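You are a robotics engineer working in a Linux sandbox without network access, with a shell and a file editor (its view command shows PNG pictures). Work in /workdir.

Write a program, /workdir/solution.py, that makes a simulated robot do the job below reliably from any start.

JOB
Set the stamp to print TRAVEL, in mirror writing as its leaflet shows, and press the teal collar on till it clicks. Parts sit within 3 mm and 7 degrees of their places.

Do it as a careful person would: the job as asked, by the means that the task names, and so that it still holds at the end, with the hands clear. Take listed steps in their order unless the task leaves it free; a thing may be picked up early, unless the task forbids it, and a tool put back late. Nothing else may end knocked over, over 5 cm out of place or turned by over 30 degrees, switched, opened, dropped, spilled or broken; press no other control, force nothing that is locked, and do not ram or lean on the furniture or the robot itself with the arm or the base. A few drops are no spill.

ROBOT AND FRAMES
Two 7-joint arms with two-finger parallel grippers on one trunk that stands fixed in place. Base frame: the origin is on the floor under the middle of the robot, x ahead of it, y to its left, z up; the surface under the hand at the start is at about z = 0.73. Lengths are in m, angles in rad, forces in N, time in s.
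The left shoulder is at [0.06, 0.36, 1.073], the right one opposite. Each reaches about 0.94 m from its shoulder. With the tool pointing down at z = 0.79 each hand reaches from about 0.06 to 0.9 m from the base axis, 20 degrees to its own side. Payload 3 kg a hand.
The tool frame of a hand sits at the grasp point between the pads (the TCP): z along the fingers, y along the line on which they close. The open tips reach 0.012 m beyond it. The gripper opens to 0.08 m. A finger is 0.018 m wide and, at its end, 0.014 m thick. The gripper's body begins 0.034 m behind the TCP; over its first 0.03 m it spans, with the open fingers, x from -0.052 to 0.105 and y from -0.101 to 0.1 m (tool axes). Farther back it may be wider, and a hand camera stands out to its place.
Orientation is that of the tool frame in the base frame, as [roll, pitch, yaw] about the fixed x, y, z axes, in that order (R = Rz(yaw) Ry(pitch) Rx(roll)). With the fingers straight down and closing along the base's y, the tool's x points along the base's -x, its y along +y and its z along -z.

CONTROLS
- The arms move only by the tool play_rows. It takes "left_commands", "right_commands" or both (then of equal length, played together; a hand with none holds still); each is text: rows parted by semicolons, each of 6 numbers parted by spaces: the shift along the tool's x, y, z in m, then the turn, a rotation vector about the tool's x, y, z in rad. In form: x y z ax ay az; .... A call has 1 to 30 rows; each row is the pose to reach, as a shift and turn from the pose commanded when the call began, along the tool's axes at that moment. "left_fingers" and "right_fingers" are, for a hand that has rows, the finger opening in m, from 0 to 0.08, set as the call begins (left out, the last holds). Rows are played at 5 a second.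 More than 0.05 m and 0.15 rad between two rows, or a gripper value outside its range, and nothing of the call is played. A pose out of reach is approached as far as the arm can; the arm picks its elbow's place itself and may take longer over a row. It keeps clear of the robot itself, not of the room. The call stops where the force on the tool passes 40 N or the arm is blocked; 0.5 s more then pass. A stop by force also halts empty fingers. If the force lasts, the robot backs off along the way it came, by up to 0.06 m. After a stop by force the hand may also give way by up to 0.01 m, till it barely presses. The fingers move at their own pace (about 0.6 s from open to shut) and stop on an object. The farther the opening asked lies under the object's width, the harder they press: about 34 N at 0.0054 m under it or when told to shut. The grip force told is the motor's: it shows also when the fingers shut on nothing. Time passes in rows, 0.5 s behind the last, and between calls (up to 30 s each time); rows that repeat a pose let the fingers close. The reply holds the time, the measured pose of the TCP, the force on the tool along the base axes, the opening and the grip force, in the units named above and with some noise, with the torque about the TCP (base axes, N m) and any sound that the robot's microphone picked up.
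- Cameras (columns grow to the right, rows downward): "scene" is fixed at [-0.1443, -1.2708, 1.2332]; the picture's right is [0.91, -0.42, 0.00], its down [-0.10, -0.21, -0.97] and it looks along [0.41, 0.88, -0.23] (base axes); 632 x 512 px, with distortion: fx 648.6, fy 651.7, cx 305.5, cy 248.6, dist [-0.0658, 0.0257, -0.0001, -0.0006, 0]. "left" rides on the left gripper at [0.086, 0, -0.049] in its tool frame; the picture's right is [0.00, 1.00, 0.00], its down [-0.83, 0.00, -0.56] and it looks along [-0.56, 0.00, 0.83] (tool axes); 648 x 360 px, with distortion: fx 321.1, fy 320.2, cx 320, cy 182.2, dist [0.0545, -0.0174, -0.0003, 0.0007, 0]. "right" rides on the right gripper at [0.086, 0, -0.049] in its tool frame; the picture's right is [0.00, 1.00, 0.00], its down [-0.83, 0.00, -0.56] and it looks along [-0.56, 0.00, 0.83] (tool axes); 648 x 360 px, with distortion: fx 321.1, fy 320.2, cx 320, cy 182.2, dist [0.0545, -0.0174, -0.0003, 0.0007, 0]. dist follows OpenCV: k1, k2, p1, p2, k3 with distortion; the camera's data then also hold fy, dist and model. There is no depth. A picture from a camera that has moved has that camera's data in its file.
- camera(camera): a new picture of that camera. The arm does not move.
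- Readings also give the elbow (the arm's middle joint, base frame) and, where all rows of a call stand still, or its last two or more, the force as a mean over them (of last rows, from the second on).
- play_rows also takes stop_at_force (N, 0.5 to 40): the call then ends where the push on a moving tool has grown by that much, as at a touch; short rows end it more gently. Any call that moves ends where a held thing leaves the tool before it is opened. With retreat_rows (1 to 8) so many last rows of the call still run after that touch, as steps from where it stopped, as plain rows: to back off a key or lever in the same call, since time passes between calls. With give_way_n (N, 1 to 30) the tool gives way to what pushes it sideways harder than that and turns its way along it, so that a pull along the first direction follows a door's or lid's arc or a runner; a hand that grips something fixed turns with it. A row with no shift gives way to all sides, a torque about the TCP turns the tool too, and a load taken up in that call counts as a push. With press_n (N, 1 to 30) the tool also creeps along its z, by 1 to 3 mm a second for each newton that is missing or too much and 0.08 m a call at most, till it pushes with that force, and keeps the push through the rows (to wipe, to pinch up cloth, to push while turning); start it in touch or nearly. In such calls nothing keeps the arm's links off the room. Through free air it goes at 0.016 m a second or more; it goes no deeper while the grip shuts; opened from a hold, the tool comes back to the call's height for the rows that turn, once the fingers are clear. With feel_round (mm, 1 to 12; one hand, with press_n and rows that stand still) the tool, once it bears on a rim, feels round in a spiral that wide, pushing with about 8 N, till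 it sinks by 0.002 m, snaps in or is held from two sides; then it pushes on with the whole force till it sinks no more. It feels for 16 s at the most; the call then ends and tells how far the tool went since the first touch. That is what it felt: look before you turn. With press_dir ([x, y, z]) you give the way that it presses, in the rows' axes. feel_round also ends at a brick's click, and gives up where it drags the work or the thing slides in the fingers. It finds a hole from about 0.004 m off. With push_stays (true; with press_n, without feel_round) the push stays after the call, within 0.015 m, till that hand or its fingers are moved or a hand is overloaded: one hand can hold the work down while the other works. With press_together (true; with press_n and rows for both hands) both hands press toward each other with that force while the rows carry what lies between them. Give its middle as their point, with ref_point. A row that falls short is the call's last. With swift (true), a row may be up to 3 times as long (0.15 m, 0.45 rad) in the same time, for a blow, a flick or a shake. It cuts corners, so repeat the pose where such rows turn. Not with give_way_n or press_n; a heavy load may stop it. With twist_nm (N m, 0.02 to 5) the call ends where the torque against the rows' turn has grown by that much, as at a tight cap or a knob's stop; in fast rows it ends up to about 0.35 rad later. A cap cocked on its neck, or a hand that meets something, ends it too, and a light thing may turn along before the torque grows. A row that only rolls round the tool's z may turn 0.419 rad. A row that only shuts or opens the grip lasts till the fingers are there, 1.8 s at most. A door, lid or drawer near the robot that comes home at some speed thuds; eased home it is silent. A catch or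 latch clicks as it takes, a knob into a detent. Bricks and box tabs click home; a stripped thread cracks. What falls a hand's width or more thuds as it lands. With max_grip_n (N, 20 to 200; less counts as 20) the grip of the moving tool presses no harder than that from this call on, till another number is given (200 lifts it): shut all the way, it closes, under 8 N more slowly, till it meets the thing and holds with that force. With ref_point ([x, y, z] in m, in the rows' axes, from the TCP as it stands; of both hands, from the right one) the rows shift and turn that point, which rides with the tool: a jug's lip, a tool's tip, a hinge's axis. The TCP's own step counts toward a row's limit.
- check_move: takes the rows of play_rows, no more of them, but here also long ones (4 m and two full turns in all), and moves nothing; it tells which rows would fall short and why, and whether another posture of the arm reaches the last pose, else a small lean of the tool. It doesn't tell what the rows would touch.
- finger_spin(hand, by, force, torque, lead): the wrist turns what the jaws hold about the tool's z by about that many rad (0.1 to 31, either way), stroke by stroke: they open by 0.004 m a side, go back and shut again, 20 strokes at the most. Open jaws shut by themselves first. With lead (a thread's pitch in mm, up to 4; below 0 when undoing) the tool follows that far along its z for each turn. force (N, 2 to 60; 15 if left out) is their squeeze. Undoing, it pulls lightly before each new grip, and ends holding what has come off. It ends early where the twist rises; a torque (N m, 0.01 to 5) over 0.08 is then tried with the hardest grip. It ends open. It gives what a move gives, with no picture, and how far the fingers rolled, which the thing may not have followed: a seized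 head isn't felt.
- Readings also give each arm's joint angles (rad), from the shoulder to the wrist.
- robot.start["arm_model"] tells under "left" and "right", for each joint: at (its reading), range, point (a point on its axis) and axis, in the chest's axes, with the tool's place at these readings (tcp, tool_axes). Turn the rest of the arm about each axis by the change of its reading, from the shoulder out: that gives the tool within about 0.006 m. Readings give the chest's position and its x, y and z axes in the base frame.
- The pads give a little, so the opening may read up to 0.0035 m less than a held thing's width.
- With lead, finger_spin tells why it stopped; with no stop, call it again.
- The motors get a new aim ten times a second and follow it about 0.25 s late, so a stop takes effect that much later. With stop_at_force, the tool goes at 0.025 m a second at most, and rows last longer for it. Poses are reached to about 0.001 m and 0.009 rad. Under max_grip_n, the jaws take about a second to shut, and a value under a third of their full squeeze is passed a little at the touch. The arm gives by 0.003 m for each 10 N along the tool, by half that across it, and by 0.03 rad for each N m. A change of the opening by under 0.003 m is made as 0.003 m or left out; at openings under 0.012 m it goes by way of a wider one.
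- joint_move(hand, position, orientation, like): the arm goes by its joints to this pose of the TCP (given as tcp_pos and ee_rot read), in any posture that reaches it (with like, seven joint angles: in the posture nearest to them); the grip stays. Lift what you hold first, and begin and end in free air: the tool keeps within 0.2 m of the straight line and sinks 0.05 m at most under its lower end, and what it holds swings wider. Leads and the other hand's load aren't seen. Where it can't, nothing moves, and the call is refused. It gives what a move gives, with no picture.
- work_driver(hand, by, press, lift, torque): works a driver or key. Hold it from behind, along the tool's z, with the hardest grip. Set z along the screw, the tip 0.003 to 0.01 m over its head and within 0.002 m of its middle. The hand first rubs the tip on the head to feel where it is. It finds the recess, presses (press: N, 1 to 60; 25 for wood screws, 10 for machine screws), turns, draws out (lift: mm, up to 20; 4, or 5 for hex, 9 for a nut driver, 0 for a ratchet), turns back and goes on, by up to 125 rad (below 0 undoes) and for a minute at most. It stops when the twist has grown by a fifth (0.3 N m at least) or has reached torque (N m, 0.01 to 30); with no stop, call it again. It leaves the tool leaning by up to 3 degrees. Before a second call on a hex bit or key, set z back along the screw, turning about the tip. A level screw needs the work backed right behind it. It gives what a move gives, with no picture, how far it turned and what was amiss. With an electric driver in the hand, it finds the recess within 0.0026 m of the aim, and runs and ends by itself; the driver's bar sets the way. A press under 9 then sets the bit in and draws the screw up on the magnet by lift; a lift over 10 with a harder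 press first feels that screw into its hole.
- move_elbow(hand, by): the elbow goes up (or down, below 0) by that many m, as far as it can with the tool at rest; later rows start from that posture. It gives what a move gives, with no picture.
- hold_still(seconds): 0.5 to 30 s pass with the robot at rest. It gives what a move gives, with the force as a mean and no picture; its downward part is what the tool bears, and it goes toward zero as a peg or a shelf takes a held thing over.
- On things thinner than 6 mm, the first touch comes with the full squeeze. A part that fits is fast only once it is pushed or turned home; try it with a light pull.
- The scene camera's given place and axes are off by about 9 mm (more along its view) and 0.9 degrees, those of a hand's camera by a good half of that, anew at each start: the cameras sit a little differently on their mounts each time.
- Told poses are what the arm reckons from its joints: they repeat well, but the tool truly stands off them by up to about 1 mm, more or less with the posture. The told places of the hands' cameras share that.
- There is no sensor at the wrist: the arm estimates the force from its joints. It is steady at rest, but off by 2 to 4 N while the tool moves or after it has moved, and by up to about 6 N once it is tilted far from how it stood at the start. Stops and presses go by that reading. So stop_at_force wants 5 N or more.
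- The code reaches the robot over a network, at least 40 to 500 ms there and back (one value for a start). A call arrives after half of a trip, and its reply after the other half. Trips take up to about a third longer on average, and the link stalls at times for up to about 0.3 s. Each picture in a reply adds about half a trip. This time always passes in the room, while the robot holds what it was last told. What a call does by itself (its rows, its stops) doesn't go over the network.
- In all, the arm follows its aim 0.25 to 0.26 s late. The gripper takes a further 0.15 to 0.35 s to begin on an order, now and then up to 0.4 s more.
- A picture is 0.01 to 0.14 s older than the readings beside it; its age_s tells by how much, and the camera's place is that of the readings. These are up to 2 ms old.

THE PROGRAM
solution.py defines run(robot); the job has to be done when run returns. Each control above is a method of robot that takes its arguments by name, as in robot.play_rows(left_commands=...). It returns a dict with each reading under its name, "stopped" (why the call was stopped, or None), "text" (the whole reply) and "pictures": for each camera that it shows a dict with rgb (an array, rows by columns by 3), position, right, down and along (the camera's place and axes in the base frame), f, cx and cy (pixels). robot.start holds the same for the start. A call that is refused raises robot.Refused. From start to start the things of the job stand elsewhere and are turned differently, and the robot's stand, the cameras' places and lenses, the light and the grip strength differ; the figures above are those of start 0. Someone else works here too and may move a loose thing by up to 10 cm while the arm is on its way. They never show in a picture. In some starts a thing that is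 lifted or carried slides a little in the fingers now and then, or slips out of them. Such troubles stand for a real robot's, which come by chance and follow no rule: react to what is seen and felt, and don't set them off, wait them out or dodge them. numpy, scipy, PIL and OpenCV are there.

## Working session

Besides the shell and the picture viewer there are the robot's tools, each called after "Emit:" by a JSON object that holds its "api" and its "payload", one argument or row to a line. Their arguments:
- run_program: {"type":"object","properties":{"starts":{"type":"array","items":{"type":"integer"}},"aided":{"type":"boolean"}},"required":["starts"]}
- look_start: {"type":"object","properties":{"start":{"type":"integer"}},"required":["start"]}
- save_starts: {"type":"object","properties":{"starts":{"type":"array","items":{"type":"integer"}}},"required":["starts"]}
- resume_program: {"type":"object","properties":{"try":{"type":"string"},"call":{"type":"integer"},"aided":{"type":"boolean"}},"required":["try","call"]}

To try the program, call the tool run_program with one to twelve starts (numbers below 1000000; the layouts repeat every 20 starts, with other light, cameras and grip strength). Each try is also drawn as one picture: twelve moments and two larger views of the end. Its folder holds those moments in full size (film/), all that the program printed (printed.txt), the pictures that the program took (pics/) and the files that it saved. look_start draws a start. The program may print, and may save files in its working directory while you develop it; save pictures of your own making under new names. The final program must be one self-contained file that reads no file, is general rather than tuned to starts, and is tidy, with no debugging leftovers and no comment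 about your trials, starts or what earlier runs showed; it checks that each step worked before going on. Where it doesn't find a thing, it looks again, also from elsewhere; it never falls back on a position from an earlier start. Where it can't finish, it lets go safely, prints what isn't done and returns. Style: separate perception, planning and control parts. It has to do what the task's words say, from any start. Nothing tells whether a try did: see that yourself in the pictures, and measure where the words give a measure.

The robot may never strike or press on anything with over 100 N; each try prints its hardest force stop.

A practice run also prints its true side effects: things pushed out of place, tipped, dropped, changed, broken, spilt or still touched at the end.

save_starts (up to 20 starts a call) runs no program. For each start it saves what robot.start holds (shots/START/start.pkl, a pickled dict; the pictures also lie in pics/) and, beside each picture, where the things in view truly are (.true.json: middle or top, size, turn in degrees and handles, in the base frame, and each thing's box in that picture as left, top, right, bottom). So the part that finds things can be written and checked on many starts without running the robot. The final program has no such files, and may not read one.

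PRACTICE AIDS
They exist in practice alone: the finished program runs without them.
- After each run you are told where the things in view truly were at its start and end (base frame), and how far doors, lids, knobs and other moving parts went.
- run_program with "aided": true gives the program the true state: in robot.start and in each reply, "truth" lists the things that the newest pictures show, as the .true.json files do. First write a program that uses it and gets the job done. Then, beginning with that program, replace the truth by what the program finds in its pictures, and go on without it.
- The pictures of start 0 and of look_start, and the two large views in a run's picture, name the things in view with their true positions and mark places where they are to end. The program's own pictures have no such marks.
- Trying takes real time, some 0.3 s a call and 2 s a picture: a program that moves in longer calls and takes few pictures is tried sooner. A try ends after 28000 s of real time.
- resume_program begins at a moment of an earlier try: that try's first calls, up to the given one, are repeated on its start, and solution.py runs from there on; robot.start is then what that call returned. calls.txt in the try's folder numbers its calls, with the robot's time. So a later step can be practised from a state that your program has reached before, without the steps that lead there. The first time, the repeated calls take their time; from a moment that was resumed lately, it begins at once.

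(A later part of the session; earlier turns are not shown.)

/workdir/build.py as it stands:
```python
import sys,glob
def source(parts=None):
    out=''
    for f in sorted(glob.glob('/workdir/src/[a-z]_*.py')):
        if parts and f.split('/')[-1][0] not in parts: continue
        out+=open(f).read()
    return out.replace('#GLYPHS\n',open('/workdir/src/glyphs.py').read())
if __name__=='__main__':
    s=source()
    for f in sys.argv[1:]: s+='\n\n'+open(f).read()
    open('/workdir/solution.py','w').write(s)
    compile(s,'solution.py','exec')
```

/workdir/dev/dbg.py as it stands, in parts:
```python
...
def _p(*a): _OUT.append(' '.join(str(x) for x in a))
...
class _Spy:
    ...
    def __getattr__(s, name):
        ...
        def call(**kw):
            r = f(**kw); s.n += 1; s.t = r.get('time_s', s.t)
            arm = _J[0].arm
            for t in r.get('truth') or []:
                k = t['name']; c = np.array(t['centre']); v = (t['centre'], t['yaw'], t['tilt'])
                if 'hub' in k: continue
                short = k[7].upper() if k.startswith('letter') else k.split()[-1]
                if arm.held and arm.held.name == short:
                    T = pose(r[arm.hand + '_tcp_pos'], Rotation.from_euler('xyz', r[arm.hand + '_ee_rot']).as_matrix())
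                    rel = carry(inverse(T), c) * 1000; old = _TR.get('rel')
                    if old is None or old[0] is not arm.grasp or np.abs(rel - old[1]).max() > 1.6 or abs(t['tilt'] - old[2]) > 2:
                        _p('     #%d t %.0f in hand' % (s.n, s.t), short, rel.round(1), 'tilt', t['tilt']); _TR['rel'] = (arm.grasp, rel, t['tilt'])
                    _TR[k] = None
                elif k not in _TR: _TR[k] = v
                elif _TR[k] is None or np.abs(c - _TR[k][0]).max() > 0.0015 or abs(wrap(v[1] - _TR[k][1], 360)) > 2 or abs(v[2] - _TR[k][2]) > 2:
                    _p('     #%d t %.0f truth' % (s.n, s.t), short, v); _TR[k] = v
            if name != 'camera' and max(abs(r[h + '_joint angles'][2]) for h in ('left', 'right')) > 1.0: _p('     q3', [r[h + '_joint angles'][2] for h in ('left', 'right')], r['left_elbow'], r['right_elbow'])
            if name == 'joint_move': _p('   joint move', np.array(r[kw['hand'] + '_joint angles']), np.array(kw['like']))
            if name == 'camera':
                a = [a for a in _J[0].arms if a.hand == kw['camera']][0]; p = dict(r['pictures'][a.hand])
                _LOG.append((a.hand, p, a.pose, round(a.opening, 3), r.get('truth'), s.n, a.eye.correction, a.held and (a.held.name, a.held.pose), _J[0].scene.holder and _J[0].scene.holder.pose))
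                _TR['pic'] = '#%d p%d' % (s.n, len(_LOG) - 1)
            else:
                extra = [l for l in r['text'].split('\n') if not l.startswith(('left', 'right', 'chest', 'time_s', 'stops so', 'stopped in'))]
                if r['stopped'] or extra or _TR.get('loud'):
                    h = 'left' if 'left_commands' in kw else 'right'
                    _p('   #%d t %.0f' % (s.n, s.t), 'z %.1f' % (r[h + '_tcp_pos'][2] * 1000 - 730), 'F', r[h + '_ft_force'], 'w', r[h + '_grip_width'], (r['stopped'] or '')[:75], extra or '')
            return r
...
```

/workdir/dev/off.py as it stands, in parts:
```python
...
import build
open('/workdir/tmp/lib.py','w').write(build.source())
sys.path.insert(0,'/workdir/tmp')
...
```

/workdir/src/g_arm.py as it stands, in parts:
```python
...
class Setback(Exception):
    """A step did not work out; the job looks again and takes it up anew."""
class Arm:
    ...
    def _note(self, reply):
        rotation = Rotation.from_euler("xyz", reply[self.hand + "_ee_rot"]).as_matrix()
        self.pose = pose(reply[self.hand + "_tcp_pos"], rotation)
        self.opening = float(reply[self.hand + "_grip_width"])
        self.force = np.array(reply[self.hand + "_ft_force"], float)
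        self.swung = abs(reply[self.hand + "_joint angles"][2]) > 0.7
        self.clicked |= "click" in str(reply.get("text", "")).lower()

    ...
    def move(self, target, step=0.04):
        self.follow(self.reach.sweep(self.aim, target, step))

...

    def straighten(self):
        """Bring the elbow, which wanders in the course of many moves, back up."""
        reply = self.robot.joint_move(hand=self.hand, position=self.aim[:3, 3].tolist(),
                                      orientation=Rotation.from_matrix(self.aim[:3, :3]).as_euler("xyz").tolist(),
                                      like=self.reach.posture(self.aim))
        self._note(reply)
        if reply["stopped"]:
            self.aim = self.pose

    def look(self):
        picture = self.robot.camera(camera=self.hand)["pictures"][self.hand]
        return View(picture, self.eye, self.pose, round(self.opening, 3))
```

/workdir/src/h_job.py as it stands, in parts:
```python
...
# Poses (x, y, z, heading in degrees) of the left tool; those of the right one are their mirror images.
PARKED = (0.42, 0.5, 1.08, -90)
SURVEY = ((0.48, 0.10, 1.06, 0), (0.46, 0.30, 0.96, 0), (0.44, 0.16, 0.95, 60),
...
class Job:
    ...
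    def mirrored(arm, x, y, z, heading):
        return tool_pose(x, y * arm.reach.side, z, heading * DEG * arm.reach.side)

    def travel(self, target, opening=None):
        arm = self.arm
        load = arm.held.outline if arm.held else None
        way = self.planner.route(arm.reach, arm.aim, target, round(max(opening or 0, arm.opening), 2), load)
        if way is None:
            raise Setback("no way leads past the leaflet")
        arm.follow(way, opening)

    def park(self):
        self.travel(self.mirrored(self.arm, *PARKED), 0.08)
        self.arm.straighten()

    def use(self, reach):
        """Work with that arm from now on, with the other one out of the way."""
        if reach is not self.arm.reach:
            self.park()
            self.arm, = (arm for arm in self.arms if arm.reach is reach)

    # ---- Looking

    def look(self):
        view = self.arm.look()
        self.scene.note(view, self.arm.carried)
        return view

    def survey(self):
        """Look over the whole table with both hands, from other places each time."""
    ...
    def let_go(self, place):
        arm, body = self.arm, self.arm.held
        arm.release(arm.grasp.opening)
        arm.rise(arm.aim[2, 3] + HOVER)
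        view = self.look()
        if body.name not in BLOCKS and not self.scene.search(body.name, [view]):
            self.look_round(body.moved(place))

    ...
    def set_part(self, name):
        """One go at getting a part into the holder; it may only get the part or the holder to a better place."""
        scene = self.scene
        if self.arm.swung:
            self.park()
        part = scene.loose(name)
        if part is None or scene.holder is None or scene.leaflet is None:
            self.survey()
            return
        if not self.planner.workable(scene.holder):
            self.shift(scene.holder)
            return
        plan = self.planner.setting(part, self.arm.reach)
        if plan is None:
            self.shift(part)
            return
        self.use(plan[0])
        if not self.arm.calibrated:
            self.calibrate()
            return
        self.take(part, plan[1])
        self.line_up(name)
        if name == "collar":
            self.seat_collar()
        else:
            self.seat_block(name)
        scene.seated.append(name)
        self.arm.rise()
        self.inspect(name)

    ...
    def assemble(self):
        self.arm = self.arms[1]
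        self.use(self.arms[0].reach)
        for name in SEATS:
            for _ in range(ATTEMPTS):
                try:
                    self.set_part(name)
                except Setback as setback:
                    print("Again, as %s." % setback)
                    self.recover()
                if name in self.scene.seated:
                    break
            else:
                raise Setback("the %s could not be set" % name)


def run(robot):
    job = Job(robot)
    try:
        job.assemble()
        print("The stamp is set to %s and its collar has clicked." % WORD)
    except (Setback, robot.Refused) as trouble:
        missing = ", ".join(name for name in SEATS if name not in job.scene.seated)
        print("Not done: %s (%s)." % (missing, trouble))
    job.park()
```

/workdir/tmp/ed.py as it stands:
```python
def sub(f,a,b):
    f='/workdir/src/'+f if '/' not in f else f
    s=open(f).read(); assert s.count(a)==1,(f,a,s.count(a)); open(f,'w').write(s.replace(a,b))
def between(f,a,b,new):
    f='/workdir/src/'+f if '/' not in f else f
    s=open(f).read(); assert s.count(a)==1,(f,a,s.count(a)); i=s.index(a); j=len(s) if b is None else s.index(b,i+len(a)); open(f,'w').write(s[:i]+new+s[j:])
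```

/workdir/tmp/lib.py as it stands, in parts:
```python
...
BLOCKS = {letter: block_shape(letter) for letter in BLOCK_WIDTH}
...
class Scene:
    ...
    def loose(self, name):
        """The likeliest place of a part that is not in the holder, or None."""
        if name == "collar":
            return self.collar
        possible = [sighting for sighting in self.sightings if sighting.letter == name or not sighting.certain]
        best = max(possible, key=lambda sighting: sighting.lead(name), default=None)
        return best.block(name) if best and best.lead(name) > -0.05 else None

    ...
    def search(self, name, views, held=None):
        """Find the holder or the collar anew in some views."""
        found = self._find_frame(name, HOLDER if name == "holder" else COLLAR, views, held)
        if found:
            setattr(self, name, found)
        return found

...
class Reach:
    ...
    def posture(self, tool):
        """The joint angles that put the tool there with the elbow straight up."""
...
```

Emit:
{"api": "run_program", "payload": {
  "starts": [120,122,138,134],
  "aided": true
}}

```text
start 120: the program ran to its end; ended at 139 s after 48 calls; force stops 0; side effects: type t is still touched; picture: runs/012_start120/film.png
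truly, at the start (base frame, m): type holder middle [0.379, 0.301, 0.743], turned 78.0 degrees; letter l block middle [0.514, 0.368, 0.744], turned 157.0 degrees; letter e block middle [0.477, 0.194, 0.744], turned -22.0 degrees; letter v block middle [0.372, -0.119, 0.744], turned 53.0 degrees; letter a block middle [0.482, -0.035, 0.744], turned 141.0 degrees; letter r block middle [0.512, -0.096, 0.744], turned -90.0 degrees; letter t block middle [0.505, 0.261, 0.744], turned -155.0 degrees; locking collar middle [0.396, 0.084, 0.734], turned -27.0 degrees; stamp leaflet middle [0.683, 0.057, 0.863], turned -89.0 degrees; letter s block middle [0.502, 0.315, 0.744], turned -85.0 degrees; letter o block middle [0.552, -0.24, 0.744], turned -96.0 degrees
truly, at the end (base frame, m): type holder middle [0.379, 0.301, 0.743], turned 78.0 degrees; letter l block middle [0.514, 0.368, 0.744], turned 157.0 degrees; letter e block middle [0.477, 0.194, 0.744], turned -22.0 degrees; letter v block middle [0.372, -0.119, 0.744], turned 53.0 degrees; letter a block middle [0.482, -0.035, 0.744], turned 141.0 degrees; letter r block middle [0.512, -0.096, 0.744], turned -90.0 degrees; letter t block middle [0.376, 0.288, 0.795], turned 78.0 degrees; locking collar middle [0.396, 0.084, 0.734], turned -27.0 degrees; letter s block middle [0.502, 0.315, 0.744], turned -85.0 degrees; tape hub middle [0.4, -0.487, 0.757], turned -90.0 degrees; tape hub middle [0.484, -0.487, 0.757], turned -90.0 degrees; tape hub middle [0.4, -0.403, 0.757], turned -90.0 degrees; tape hub middle [0.484, -0.403, 0.757], turned -90.0 degrees; hub block middle [0.442, -0.445, 0.739], turned -90.0 degrees; stamp leaflet middle [0.683, 0.057, 0.863], turned -89.0 degrees; dispenser leaflet middle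 [0.731, -0.66, 0.863], turned -90.0 degrees
Traceback (most recent call last):
  File "solution.py", line 1688, in run
    try: _run(_Spy(robot))
         ~~~~^^^^^^^^^^^^^
  File "solution.py", line 1612, in run
    job.assemble()
    ~~~~~~~~~~~~^^
  File "solution.py", line 1599, in assemble
    self.set_part(name)
    ~~~~~~~~~~~~~^^^^^^
  File "solution.py", line 1663, in g
    r = f(s, *a, **k)
  File "solution.py", line 1577, in set_part
    self.line_up(name)
    ~~~~~~~~~~~~^^^^^^
  File "solution.py", line 1487, in line_up
    view = self.look()
  File "solution.py", line 1352, in look
    view = self.arm.look()
  File "solution.py", line 1297, in look
    picture = self.robot.camera(camera=self.hand)["pictures"][self.hand]
              ~~~~~~~~~~~~~~~~~^^^^^^^^^^^^^^^^^^
  File "solution.py", line 1638, in call
    T = pose(r[arm.hand + '_tcp_pos'], Rotation.from_euler('xyz', r[arm.hand + '_ee_rot']).as_matrix())
             ~^^^^^^^^^^^^^^^^^^^^^^^
KeyError: 'left_tcp_pos'

start 122: the program ran to its end; ended at 336 s after 112 calls; force stops 0; side effects: type t is still touched; picture: runs/012_start122/film.png
truly, at the start (base frame, m): type holder middle [0.509, 0.192, 0.743], turned 43.0 degrees; letter l block middle [0.383, 0.249, 0.744], turned 105.0 degrees; letter e block middle [0.504, 0.075, 0.744], turned 44.0 degrees; letter v block middle [0.282, 0.016, 0.744], turned 132.0 degrees; letter a block middle [0.618, 0.102, 0.744], turned -57.0 degrees; letter r block middle [0.397, 0.121, 0.744], turned 2.0 degrees; letter t block middle [0.697, 0.346, 0.744], turned 154.0 degrees; locking collar middle [0.418, -0.13, 0.734], turned -82.0 degrees; letter s block middle [0.502, 0.415, 0.744], turned -85.0 degrees; stamp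 leaflet middle [0.757, 0.094, 0.863], turned -88.0 degrees; letter o block middle [0.552, -0.14, 0.744], turned -96.0 degrees
truly, at the end (base frame, m): type holder middle [0.509, 0.192, 0.743], turned 43.0 degrees; letter l block middle [0.383, 0.249, 0.744], turned 105.0 degrees; letter e block middle [0.504, 0.075, 0.744], turned 44.0 degrees; letter v block middle [0.282, 0.016, 0.744], turned 132.0 degrees; letter a block middle [0.618, 0.102, 0.744], turned -57.0 degrees; letter r block middle [0.397, 0.121, 0.744], turned 2.0 degrees; letter t block middle [0.521, 0.203, 0.795], turned 43.0 degrees; locking collar middle [0.418, -0.13, 0.734], turned -82.0 degrees; letter s block middle [0.502, 0.415, 0.744], turned -85.0 degrees; stamp leaflet middle [0.757, 0.094, 0.863], turned -88.0 degrees; tape hub middle [0.4, -0.387, 0.757], turned -90.0 degrees; tape hub middle [0.484, -0.387, 0.757], turned -90.0 degrees; letter o block middle [0.552, -0.14, 0.744], turned -96.0 degrees; hub block middle [0.442, -0.345, 0.739], turned -90.0 degrees; tape hub middle [0.4, -0.303, 0.757], turned -90.0 degrees; tape hub middle [0.484, -0.303, 0.757], turned -90.0 degrees
Traceback (most recent call last):
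  File "solution.py", line 1688, in run
    try: _run(_Spy(robot))
         ~~~~^^^^^^^^^^^^^
  File "solution.py", line 1612, in run
    job.assemble()
    ~~~~~~~~~~~~^^
  File "solution.py", line 1599, in assemble
    self.set_part(name)
    ~~~~~~~~~~~~~^^^^^^
  File "solution.py", line 1663, in g
    r = f(s, *a, **k)
  File "solution.py", line 1577, in set_part
    self.line_up(name)
    ~~~~~~~~~~~~^^^^^^
  File "solution.py", line 1487, in line_up
    view = self.look()
  File "solution.py", line 1352, in look
    view = self.arm.look()
  File "solution.py", line 1297, in look
    picture = self.robot.camera(camera=self.hand)["pictures"][self.hand]
              ~~~~~~~~~~~~~~~~~^^^^^^^^^^^^^^^^^^
  File "solution.py", line 1638, in call
    T = pose(r[arm.hand + '_tcp_pos'], Rotation.from_euler('xyz', r[arm.hand + '_ee_rot']).as_matrix())
             ~^^^^^^^^^^^^^^^^^^^^^^^
KeyError: 'left_tcp_pos'

start 138: the program ran to its end; ended at 170 s after 63 calls; force stops 0; side effects: type t is still touched; picture: runs/012_start138/film.png
truly, at the start (base frame, m): type holder middle [0.509, 0.033, 0.743], turned 97.0 degrees; letter l block middle [0.383, 0.139, 0.744], turned -48.0 degrees; letter e block middle [0.506, 0.164, 0.744], turned -87.0 degrees; letter v block middle [0.445, -0.266, 0.744], turned -124.0 degrees; letter a block middle [0.524, 0.367, 0.744], turned -116.0 degrees; letter r block middle [0.453, -0.12, 0.744], turned -41.0 degrees; letter t block middle [0.373, 0.21, 0.744], turned 158.0 degrees; locking collar middle [0.352, -0.111, 0.734], turned 62.0 degrees; letter s block middle [0.502, 0.315, 0.744], turned -85.0 degrees; stamp leaflet middle [0.673, 0.138, 0.863], turned -95.0 degrees; letter o block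 middle [0.552, -0.24, 0.744], turned -96.0 degrees
truly, at the end (base frame, m): type holder middle [0.45, 0.053, 0.743], turned 101.0 degrees; letter l block middle [0.383, 0.139, 0.744], turned -48.0 degrees; letter e block middle [0.506, 0.164, 0.744], turned -87.0 degrees; letter v block middle [0.445, -0.266, 0.744], turned -124.0 degrees; letter a block middle [0.524, 0.367, 0.744], turned -116.0 degrees; letter r block middle [0.453, -0.12, 0.744], turned -41.0 degrees; letter t block middle [0.453, 0.039, 0.796], turned 101.0 degrees; locking collar middle [0.352, -0.111, 0.734], turned 62.0 degrees; stamp leaflet middle [0.673, 0.138, 0.863], turned -95.0 degrees; letter s block middle [0.502, 0.315, 0.744], turned -85.0 degrees
Again, as the holder was not where it had been.
Traceback (most recent call last):
  File "solution.py", line 1688, in run
    try: _run(_Spy(robot))
         ~~~~^^^^^^^^^^^^^
  File "solution.py", line 1612, in run
    job.assemble()
    ~~~~~~~~~~~~^^
  File "solution.py", line 1599, in assemble
    self.set_part(name)
    ~~~~~~~~~~~~~^^^^^^
  File "solution.py", line 1663, in g
    r = f(s, *a, **k)
  File "solution.py", line 1577, in set_part
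    self.line_up(name)
    ~~~~~~~~~~~~^^^^^^
  File "solution.py", line 1487, in line_up
    view = self.look()
  File "solution.py", line 1352, in look
    view = self.arm.look()
  File "solution.py", line 1297, in look
    picture = self.robot.camera(camera=self.hand)["pictures"][self.hand]
              ~~~~~~~~~~~~~~~~~^^^^^^^^^^^^^^^^^^
  File "solution.py", line 1638, in call
    T = pose(r[arm.hand + '_tcp_pos'], Rotation.from_euler('xyz', r[arm.hand + '_ee_rot']).as_matrix())
             ~^^^^^^^^^^^^^^^^^^^^^^^
KeyError: 'right_tcp_pos'

start 134: the program ran to its end; ended at 143 s after 48 calls; force stops 0; side effects: type t is still touched; picture: runs/012_start134/film.png
truly, at the start (base frame, m): type holder middle [0.381, 0.055, 0.743], turned -171.0 degrees; letter l block middle [0.559, 0.203, 0.744], turned -16.0 degrees; letter e block middle [0.565, 0.054, 0.744], turned -102.0 degrees; letter v block middle [0.482, -0.012, 0.744], turned -145.0 degrees; letter a block middle [0.599, 0.139, 0.744], turned -36.0 degrees; letter r block middle [0.485, 0.075, 0.744], turned 83.0 degrees; letter t block middle [0.495, -0.097, 0.744], turned -146.0 degrees; locking collar middle [0.404, -0.206, 0.734], turned 25.0 degrees; letter s block middle [0.502, 0.315, 0.744], turned -85.0 degrees; letter o block middle [0.552, -0.24, 0.744], turned -96.0 degrees; stamp leaflet middle [0.777, 0.069, 0.863], turned -91.0 degrees; tape hub middle [0.484, -0.403, 0.757], turned -90.0 degrees; tape hub middle [0.4, -0.403, 0.757], turned -90.0 degrees; hub block middle [0.442, -0.445, 0.739], turned -90.0 degrees
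truly, at the end (base frame, m): type holder middle [0.381, 0.055, 0.743], turned -171.0 degrees; letter l block middle [0.559, 0.203, 0.744], turned -16.0 degrees; letter e block middle [0.565, 0.054, 0.744], turned -102.0 degrees; letter v block middle [0.482, -0.012, 0.744], turned -145.0 degrees; letter a block middle [0.599, 0.139, 0.744], turned -36.0 degrees; letter r block middle [0.485, 0.075, 0.744], turned 83.0 degrees; letter t block middle [0.396, 0.057, 0.794], turned 9.0 degrees; locking collar middle [0.404, -0.206, 0.734], turned 25.0 degrees; letter o block middle [0.552, -0.24, 0.744], turned -96.0 degrees; stamp leaflet middle [0.777, 0.069, 0.863], turned -91.0 degrees
Traceback (most recent call last):
  File "solution.py", line 1688, in run
    try: _run(_Spy(robot))
         ~~~~^^^^^^^^^^^^^
  File "solution.py", line 1612, in run
    job.assemble()
    ~~~~~~~~~~~~^^
  File "solution.py", line 1599, in assemble
    self.set_part(name)
    ~~~~~~~~~~~~~^^^^^^
  File "solution.py", line 1663, in g
    r = f(s, *a, **k)
  File "solution.py", line 1577, in set_part
    self.line_up(name)
    ~~~~~~~~~~~~^^^^^^
  File "solution.py", line 1487, in line_up
    view = self.look()
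  File "solution.py", line 1352, in look
    view = self.arm.look()
  File "solution.py", line 1297, in look
    picture = self.robot.camera(camera=self.hand)["pictures"][self.hand]
              ~~~~~~~~~~~~~~~~~^^^^^^^^^^^^^^^^^^
  File "solution.py", line 1638, in call
    T = pose(r[arm.hand + '_tcp_pos'], Rotation.from_euler('xyz', r[arm.hand + '_ee_rot']).as_matrix())
             ~^^^^^^^^^^^^^^^^^^^^^^^
KeyError: 'right_tcp_pos'
```

```bash
cd /workdir; for d in runs/012_*; do echo "##### $d"; grep -n -A40 '== collar' $d/trace.txt | cut -c1-250 | head -60; done
```

```text
##### runs/012_start120
##### runs/012_start122
##### runs/012_start134
##### runs/012_start138
```

```bash
cd /workdir; sed -i "s/T = pose(r\[arm.hand + '_tcp_pos'\], Rotation.from_euler('xyz', r\[arm.hand + '_ee_rot'\]).as_matrix())/T = arm.pose if name == 'camera' else pose(r[arm.hand + '_tcp_pos'], Rotation.from_euler('xyz', r[arm.hand + '_ee_rot']).as_matrix())/" dev/dbg.py; python3 build.py dev/dbg.py; for s in 122 138; do echo "#### $s"; sed '/Traceback/,$d' runs/012_start$s/trace.txt | cut -c1-220; done
```

```text
#### 122
   joint move [-0.36 -0.51 -0.01  2.55 -0.    1.1  -1.94] [-0.37 -0.51  0.    2.55  0.    1.09 -1.94]
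== T #2 t 8
   joint move [-0.35 -0.51 -0.02  2.55 -0.01  1.09 -1.93] [-0.37 -0.51  0.    2.55  0.    1.09 -1.94]
     q3 [-0.021, 1.127] [-0.0172, 0.3342, 1.3889] [0.0418, -0.256, 1.3819]
     q3 [-0.021, 1.143] [-0.0172, 0.3342, 1.3889] [0.059, -0.2779, 1.389]
 survey E(0.5034 0.0751 0.0 yaw 45.0) L(0.3821 0.2481 0.0 yaw 105.0) R(0.3957 0.1201 0.0 yaw 5.0) A(0.6169 0.1008 0.0 yaw -55.0) O(0.5510 -0.1405 0.0 yaw -95.0) S(0.5012 0.4141 0.0 yaw -85.0) V(0.2811 0.0149 0.0 yaw 130.
== T #28 t 67
   joint move [-0.38 -0.5   0.01  2.55  0.    1.1  -1.94] [-0.37 -0.51  0.    2.55  0.    1.09 -1.94]
 take left T (0.6957 0.3438 0.0 yaw 155.0) heading 105 cost 5.8
    fit #32 p12 m 0.71 T 0.89 0.80 n172 [ -0.   -0.5  -0.1   0.1  -0.3 -15.6]
     #35 t 113 truth T ([0.698, 0.346, 0.744], 170.0, 0)
  width 0.0162
 put down (0.6357 0.3588 0.0 yaw 155.0)
     #36 t 115 in hand T [ 5.  -0.1  8.3] tilt 0
   #38 t 121 z 23.8 F [1.9, 0.5, 2.9] w 0.0162 stopped in row 10 (left hand): the force on the tool changed by as much as  
     #39 t 122 truth T ([0.636, 0.36, 0.744], 170.0, 0)
== T #41 t 124
   joint move [-0.36 -0.51 -0.01  2.55 -0.    1.09 -1.94] [-0.37 -0.51  0.    2.55  0.    1.09 -1.94]
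     q3 [-0.012, 1.148] [-0.0169, 0.3332, 1.3889] [0.0401, -0.2519, 1.3809]
     q3 [-0.012, 1.159] [-0.0169, 0.3332, 1.3889] [0.0571, -0.2758, 1.3891]
 survey E(0.5033 0.0753 0.0 yaw 45.0) L(0.3818 0.2479 0.0 yaw 105.0) R(0.3959 0.1201 0.0 yaw 5.0) S(0.5010 0.4145 0.0 yaw -85.0) A(0.6170 0.1008 0.0 yaw -55.0) O(0.5510 -0.1405 0.0 yaw -95.0) T(0.6354 0.3588 0.0 yaw 170.
== T #94 t 255
   joint move [-0.35 -0.51 -0.02  2.55 -0.01  1.09 -1.93] [-0.37 -0.51  0.    2.55  0.    1.09 -1.94]
 calibrate left
    fit #99 p38 m 0.95 holder 0.96 0.99 n456 [ 0.5  0.4 -0.1  0.4 -0.2 -3. ]
    fit #101 p39 m 0.82 holder 0.84 0.97 n463 [ 0.  -0.4 -0.   0.3  2.7  0.4]
    fit #103 p40 m 0.70 holder 0.88 0.80 n474 [ 0.  -0.  -0.3  0.9  0.   4.2]
    fit #105 p41 m 0.77 holder 0.86 0.90 n454 [ 0.5  0.2 -0.4  0.6  1.9 -0.1]
    fit #105 p41 m 0.83 holder 0.89 0.93 n1845 [-0.4  0.  -0.1  1.7  4.5 -2. ]
    fit #105 p41 m 0.96 holder 0.97 0.99 n456 [ 0.1  0.   0.1  0.6 -0.1 -2. ]
    fit #105 p41 m 0.83 holder 0.85 0.97 n463 [ 0.2 -0.2  0.3  0.3  3.2 -1.9]
    fit #105 p41 m 0.81 holder 0.91 0.89 n474 [-0.1 -0.  -0.1  0.8 -0.2  1.9]
    fit #105 p41 m 0.82 holder 0.87 0.94 n454 [ 0.2 -0.1 -0.3  0.5  2.1  2.1]
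  eye [ 2.86 -1.8  -1.31 -6.04 -4.25 -2.98]
== T #105 t 318
 take left T (0.6356 0.3589 0.0 yaw 170.0) heading 180 cost 0.0
    fit #107 p42 m 0.92 T 0.92 1.00 n179 [ 0.   0.2  0.  -0.1  0.1 17.9]
  width 0.0214
     #111 t 336 in hand T [ 1.2  0.5 10.4] tilt 0
#### 138
   joint move [-0.36 -0.51 -0.01  2.56 -0.01  1.09 -1.94] [-0.37 -0.51  0.    2.55  0.    1.09 -1.94]
== T #2 t 6
   joint move [-0.36 -0.5  -0.01  2.55 -0.01  1.1  -1.94] [-0.37 -0.51  0.    2.55  0.    1.09 -1.94]
     q3 [-0.014, 1.115] [-0.0162, 0.3331, 1.3899] [0.0439, -0.259, 1.383]
     q3 [-0.014, 1.122] [-0.0162, 0.3331, 1.3899] [0.0611, -0.2801, 1.3899]
 survey V(0.4460 -0.2666 0.0 yaw -125.0) E(0.5065 0.1644 0.0 yaw -85.0) T(0.3733 0.2100 0.0 yaw 160.0) L(0.3838 0.1387 0.0 yaw -50.0) R(0.4538 -0.1208 0.0 yaw -40.0) O(0.5528 -0.2404 0.0 yaw 85.0) S(0.5020 0.3150 0.0 yaw
== T #28 t 54
 take right holder (0.5093 0.0327 0.0 yaw 97.2) heading -90 cost 1.0
     #30 t 86 truth holder ([0.505, 0.034, 0.743], 97.0, 0)
     #31 t 86 truth holder ([0.476, 0.044, 0.743], 99.0, 0)
    fit #31 p12 m 0.03 holder 0.22 0.14 n455 [ 0.1 -0.3 -0.1 -0.1  0.5  9.9]
 look round holder
     #32 t 91 truth holder ([0.45, 0.053, 0.743], 101.0, 0)
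>> Again, as the holder was not where it had been.
== T #39 t 103
   joint move [-0.36 -0.5  -0.01  2.55  0.    1.1  -1.94] [-0.37 -0.51  0.    2.55  0.    1.09 -1.94]
 calibrate right
     q3 [-0.014, 1.66] [-0.0162, 0.3331, 1.3899] [0.0411, -0.183, 1.347]
     q3 [-0.016, 2.21] [-0.0162, 0.3331, 1.3899] [0.0729, -0.0889, 1.2551]
    fit #44 p17 m 0.75 holder 0.87 0.85 n484 [ 0.   0.4 -0.6  1.7  0.  -1.7]
     q3 [-0.016, 2.264] [-0.0162, 0.3331, 1.3899] [0.0921, -0.1329, 1.3058]
    fit #46 p18 m 0.78 holder 0.90 0.86 n474 [ 0.1  0.  -0.6  0.7 -0.8  3.1]
     q3 [-0.016, 2.529] [-0.0162, 0.3331, 1.3899] [0.139, -0.1372, 1.299]
    fit #48 p19 m 0.81 holder 0.86 0.95 n443 [ 0.6 -0.  -0.7  0.2  2.5  0.1]
     q3 [-0.016, 2.524] [-0.0162, 0.3331, 1.3899] [0.1411, -0.1529, 1.312]
    fit #50 p20 m 0.79 holder 0.92 0.86 n474 [-0.5 -0.3 -0.5  0.1  0.2 -6.3]
    fit #50 p20 m 0.72 holder 0.86 0.84 n1875 [-0.2  0.2 -0.1  1.7  0.5  4. ]
    fit #50 p20 m 0.74 holder 0.87 0.84 n484 [-0.2  0.   0.   1.5  1.  -1.2]
    fit #50 p20 m 0.77 holder 0.89 0.86 n474 [ 0.  -0.1 -0.1  0.4 -0.6  2. ]
    fit #50 p20 m 0.84 holder 0.87 0.96 n441 [ 0.8 -0.  -0.3  0.3  1.2  3.3]
    fit #50 p20 m 0.77 holder 0.93 0.83 n474 [ 0.2 -0.  -0.1  0.2 -0.1 -4.3]
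  eye [ 7.92 -0.18  4.06  6.75 -7.66 -4.88]
== T #50 t 138
     q3 [-0.016, 2.271] [-0.0161, 0.3341, 1.3901] [-0.056, -0.5351, 1.3231]
     q3 [-0.016, 2.258] [-0.016, 0.333, 1.39] [-0.057, -0.534, 1.3241]
   joint move [-0.37 -0.5   0.    2.55 -0.    1.1  -1.94] [-0.37 -0.51  0.    2.55  0.    1.09 -1.94]
 take right T (0.3733 0.2100 0.0 yaw 160.0) heading -0 cost 0.0
    fit #56 p21 m 0.96 T 0.96 1.00 n183 [ -0.2   0.2   0.1   0.2   0.2 -25.9]
  width 0.0211
     #62 t 170 in hand T [-1.   0.4  9.3] tilt 0
```

```bash
cd /workdir && python3 - <<'E'
import sys; sys.path.insert(0,'/workdir/tmp')
from ed import *
between('g_arm.py','    def straighten(self):','    def look(self):','''    def swing_to(self, target):
        """Go by the joints, well above the table. This brings the elbow, which wanders otherwise, back up."""
        reply = self.robot.joint_move(hand=self.hand, position=target[:3, 3].tolist(), like=self.reach.posture(target),
                                      orientation=Rotation.from_matrix(target[:3, :3]).as_euler("xyz").tolist())
        self._note(reply)
        self.aim = self.pose if reply["stopped"] else target
        if reply["stopped"]:
            raise Setback("the %s arm did not get where it was sent" % self.hand)

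''')
f='h_job.py'
sub(f,'PARKED = (0.42, 0.5, 1.08, -90)','PARKED, READY = (0.42, 0.5, 1.08, -90), (0.45, 0.06, 0.95, 0)')
between(f,'    def park(self):','    # ---- Looking','''    def swing(self, place):
        """Leave the table for one of the poses above it."""
        self.travel(self.mirrored(self.arm, *READY), 0.08)
        self.arm.swing_to(self.mirrored(self.arm, *place))

    def use(self, reach):
        """Work with that arm from now on, with the other one out of the way."""
        if reach is not self.arm.reach:
            self.swing(PARKED)
            self.arm, = (arm for arm in self.arms if arm.reach is reach)
            self.arm.swing_to(self.mirrored(self.arm, *READY))
        elif self.arm.swung:
            self.swing(READY)

''')
sub(f,'''        if self.arm.swung:
            self.park()
''','')
sub(f,'''        self.arm = self.arms[1]
        self.use(self.arms[0].reach)
''','''        right = self.arms[1]
        right.move(self.mirrored(right, *PARKED))
''')
sub(f,'    job.park()','    job.swing(PARKED)')
sub(f,'''        if body.name not in BLOCKS and not self.scene.search(body.name, [view]):
''','''        if not (self.scene.loose(body.name) if body.name in BLOCKS else self.scene.search(body.name, [view])):
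''')
f='/workdir/dev/dbg.py'
sub(f,"> 1.0: _p('     q3'","> 1.5: _p('     q3'")
sub(f,"if name == 'joint_move': _p('   joint move', np.array(r[kw['hand'] + '_joint angles']), np.array(kw['like']))","if name == 'joint_move' and np.abs(np.array(r[kw['hand'] + '_joint angles']) - kw['like']).max() > 0.2: _p('   joint move', np.array(r[kw['hand'] + '_joint angles']), np.array(kw['like']))")
E
python3 build.py dev/dbg.py
```

```text
(no output)
```

Emit:
{"api": "run_program", "payload": {
  "starts": [120,134],
  "aided": true
}}

```text
start 120: the program ran to its end; ended at 526 s after 256 calls; force stops 0; side effects: none; picture: runs/013_start120/film.png
truly, at the start (base frame, m): type holder middle [0.379, 0.301, 0.743], turned 78.0 degrees; letter l block middle [0.514, 0.368, 0.744], turned 157.0 degrees; letter e block middle [0.477, 0.194, 0.744], turned -22.0 degrees; letter v block middle [0.372, -0.119, 0.744], turned 53.0 degrees; letter a block middle [0.482, -0.035, 0.744], turned 141.0 degrees; letter r block middle [0.512, -0.096, 0.744], turned -90.0 degrees; letter t block middle [0.505, 0.261, 0.744], turned -155.0 degrees; locking collar middle [0.396, 0.084, 0.734], turned -27.0 degrees; stamp leaflet middle [0.683, 0.057, 0.863], turned -89.0 degrees; letter s block middle [0.502, 0.315, 0.744], turned -85.0 degrees; letter o block middle [0.552, -0.24, 0.744], turned -96.0 degrees
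truly, at the end (base frame, m): type holder middle [0.379, 0.302, 0.743], turned 77.0 degrees; letter l block middle [0.369, 0.261, 0.756], turned 77.0 degrees; letter e block middle [0.373, 0.276, 0.756], turned 77.0 degrees; letter v block middle [0.376, 0.293, 0.756], turned 77.0 degrees; letter a block middle [0.38, 0.31, 0.756], turned 77.0 degrees; letter r block middle [0.384, 0.327, 0.756], turned 77.0 degrees; letter t block middle [0.388, 0.343, 0.756], turned 77.0 degrees; locking collar middle [0.379, 0.302, 0.755], turned -103.0 degrees; tape hub middle [0.4, -0.487, 0.757], turned -90.0 degrees; tape hub middle [0.484, -0.487, 0.757], turned -90.0 degrees; tape hub middle [0.4, -0.403, 0.757], turned -90.0 degrees; tape hub middle [0.484, -0.403, 0.757], turned -90.0 degrees; hub block middle [0.442, -0.445, 0.739], turned -90.0 degrees; letter s block middle [0.502, 0.315, 0.744], turned -85.0 degrees; dispenser leaflet middle [0.731, -0.66, 0.863], turned -90.0 degrees; letter o block middle [0.552, -0.24, 0.744], turned -96.0 degrees
Again, as the T does not stand as it seemed to.
Again, as the T does not stand as it seemed to.
Again, as the T does not stand as it seemed to.
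The stamp is set to TRAVEL and its collar has clicked.

start 134: the program ran to its end; ended at 377 s after 202 calls; force stops 0; side effects: none; picture: runs/013_start134/film.png
truly, at the start (base frame, m): type holder middle [0.381, 0.055, 0.743], turned -171.0 degrees; letter l block middle [0.559, 0.203, 0.744], turned -16.0 degrees; letter e block middle [0.565, 0.054, 0.744], turned -102.0 degrees; letter v block middle [0.482, -0.012, 0.744], turned -145.0 degrees; letter a block middle [0.599, 0.139, 0.744], turned -36.0 degrees; letter r block middle [0.485, 0.075, 0.744], turned 83.0 degrees; letter t block middle [0.495, -0.097, 0.744], turned -146.0 degrees; locking collar middle [0.404, -0.206, 0.734], turned 25.0 degrees; letter s block middle [0.502, 0.315, 0.744], turned -85.0 degrees; letter o block middle [0.552, -0.24, 0.744], turned -96.0 degrees; stamp leaflet middle [0.777, 0.069, 0.863], turned -91.0 degrees; tape hub middle [0.484, -0.403, 0.757], turned -90.0 degrees; tape hub middle [0.4, -0.403, 0.757], turned -90.0 degrees; hub block middle [0.442, -0.445, 0.739], turned -90.0 degrees
truly, at the end (base frame, m): type holder middle [0.381, 0.055, 0.743], turned -171.0 degrees; letter l block middle [0.339, 0.049, 0.756], turned 9.0 degrees; letter e block middle [0.355, 0.051, 0.756], turned 9.0 degrees; letter v block middle [0.372, 0.054, 0.756], turned 9.0 degrees; letter a block middle [0.389, 0.057, 0.756], turned 9.0 degrees; letter r block middle [0.406, 0.059, 0.756], turned 9.0 degrees; letter t block middle [0.423, 0.062, 0.756], turned 9.0 degrees; locking collar middle [0.381, 0.055, 0.755], turned 9.0 degrees; tape hub middle [0.4, -0.487, 0.757], turned -90.0 degrees; tape hub middle [0.484, -0.487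, 0.757], turned -90.0 degrees; tape hub middle [0.4, -0.403, 0.757], turned -90.0 degrees; tape hub middle [0.484, -0.403, 0.757], turned -90.0 degrees; hub block middle [0.442, -0.445, 0.739], turned -90.0 degrees; letter s block middle [0.502, 0.315, 0.744], turned -85.0 degrees; dispenser leaflet middle [0.731, -0.66, 0.863], turned -90.0 degrees; letter o block middle [0.552, -0.24, 0.744], turned -96.0 degrees
The stamp is set to TRAVEL and its collar has clicked.
```

```bash
cd /workdir; for d in runs/013_*; do echo "##### $d"; grep -A60 '== collar' $d/trace.txt | cut -c1-200 | head -70; done
```

```text
##### runs/013_start120
== collar #214 t 470
 take left collar (0.3962 0.0838 0.0 yaw 153.0) heading 180 cost 0.0
    fit #216 p53 m 0.85 collar 0.92 0.93 n515 [ 0.1 -0.4 -0.1 -0.2 -0.1  0.2]
  width 0.0450
     #220 t 484 in hand collar [-0.4  0.3  9.9] tilt 0
    fit #221 p54 m 0.64 holder 0.68 0.59 n77 [-0.3 -0.   0.1  0.  -0.5 -3.3] | T 0.92 | R 0.89 | A 0.95 | V 0.97 | E 0.25 | L 0.00
    fit #221 p54 m 0.76 collar 0.76 1.00 n420 [ -0.3  -0.1  -0.3   1.  -10.2   3. ]
  entered [ 1.   -0.44 29.08 -0.55 -0.2   1.26]
  entered [ 0.04 -0.34 21.89 -0.55  0.8  -2.74]
  press
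   #240 t 504 z 35.7 F [-2.1, 0.2, 1.4] w 0.045  
   #241 t 505 z 35.6 F [-2.5, -0.1, 3.1] w 0.045  
   #242 t 506 z 35.3 F [-2.3, -0.2, 8.6] w 0.045  
   #243 t 506 z 35.2 F [-2.4, -0.3, 12.6] w 0.045  
   #244 t 507 z 34.9 F [-3.4, 0.1, 15.7] w 0.045  
   #245 t 508 z 34.1 F [-2.6, 0.2, 14.0] w 0.045  ['heard: snap']
   #246 t 509 z 34.1 F [-3.3, 0.8, 20.6] w 0.045  
   #247 t 510 z 34.1 F [-3.4, 0.9, 24.7] w 0.045  
   #248 t 511 z 34.0 F [-4.3, 1.3, 29.0] w 0.045  
   #249 t 511 z 33.4 F [-4.8, 1.4, 31.1] w 0.0451  
   #250 t 512 z 33.5 F [-2.4, -0.4, -1.8] w 0.045  
  pressed clicked False, [-0.16 -0.34 19.18 -4.55 -0.18 -3.7 ]
     #251 t 513 truth collar ([0.379, 0.302, 0.755], -103.0, 0)
    fit #254 p55 m 0.93 holder 0.97 1.00 n38 [ 0.1  0.  -0.  -0.   0.   3. ] | T 1.00 | R 0.91 | A 0.97 | V 0.89 | E 0.96 | L 0.98 | collar 0.00
    fit #254 p55 m 0.91 T 0.87 1.00 n98 [-0.6 -0.1  0.2  0.  -0.3 -0.2] | R 0.88 | A 0.95 | V 0.89 | E 0.96 | L 0.98 | collar 0.00
>> The stamp is set to TRAVEL and its collar has clicked.
     q3 [1.546, -0.019] [-0.0022, 0.1241, 1.2899] [-0.017, -0.3341, 1.3891]
cpu 37
##### runs/013_start134
== collar #158 t 320
 take right collar (0.4026 -0.2066 0.0 yaw 25.4) heading -0 cost 0.0
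    fit #160 p34 m 0.89 collar 0.90 0.99 n543 [ 0.3 -0.1 -0.2  0.2  0.2  2.4]
  width 0.0451
     #165 t 334 in hand collar [-1.4  0.9  8.7] tilt 0
    fit #166 p35 m 0.70 holder 0.70 0.62 n79 [0.2 0.1 0.1 0.  0.8 3. ] | T 0.00 | R 0.95 | A 0.89 | V 0.81 | E 0.73 | L 1.00
    fit #166 p35 m 0.76 collar 0.76 1.00 n360 [ 0.5 -0.1 -0.4  0.  12.8 -2.1]
  entered [ 0.7   0.02 28.49  3.63 -1.16 -5.51]
  entered [ 0.16 -0.06 22.29 -1.56  0.84  1.42]
  press
   #180 t 351 z 35.2 F [-2.1, -2.2, 0.5] w 0.0451  
   #181 t 352 z 34.9 F [-1.0, -1.4, 3.4] w 0.0451  
   #182 t 353 z 34.4 F [-1.5, -2.1, 6.2] w 0.0451  
   #183 t 354 z 34.4 F [-1.7, -2.4, 6.5] w 0.0451  
   #184 t 355 z 34.2 F [-2.5, -3.7, 8.6] w 0.0451  
   #185 t 356 z 34.0 F [-2.5, -2.9, 9.2] w 0.0451  
   #186 t 357 z 33.3 F [-4.2, -5.7, 12.0] w 0.0451  ['heard: snap']
   #187 t 358 z 33.3 F [-3.8, -5.2, 13.3] w 0.0451  
   #188 t 358 z 33.3 F [-4.4, -6.1, 15.8] w 0.0451  
   #189 t 359 z 33.3 F [-5.0, -6.9, 18.3] w 0.0451  
   #190 t 360 z 33.3 F [-5.5, -7.8, 20.9] w 0.0451  
   #191 t 361 z 33.2 F [-6.0, -8.7, 23.2] w 0.0451  
   #192 t 362 z 33.2 F [-6.6, -9.5, 25.7] w 0.0451  
   #193 t 363 z 33.2 F [-7.2, -10.3, 28.2] w 0.0451  
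   #194 t 364 z 33.0 F [-8.0, -10.6, 30.3] w 0.0451  
   #195 t 365 z 32.4 F [-8.0, -11.4, 31.3] w 0.0451  
   #196 t 366 z 32.4 F [-1.8, -1.7, 0.8] w 0.0451  
  pressed clicked False, [ 0.77 -0.06 18.39 -1.56  0.84 -0.58]
     #197 t 367 truth collar ([0.381, 0.055, 0.755], 9.0, 0)
    fit #200 p36 m 0.92 holder 0.87 0.91 n38 [ 0.1 -0.1 -0.   0.   0.   0.9] | T 0.97 | R 1.00 | A 0.95 | V 0.98 | E 1.00 | L 0.79 | collar 0.00
    fit #200 p36 m 0.94 T 0.98 1.00 n109 [-0.   0.1  0.  -0.1 -0.   0.6] | R 1.00 | A 0.95 | V 0.98 | E 1.00 | L 0.88 | collar 0.00
>> The stamp is set to TRAVEL and its collar has clicked.
cpu 29
```

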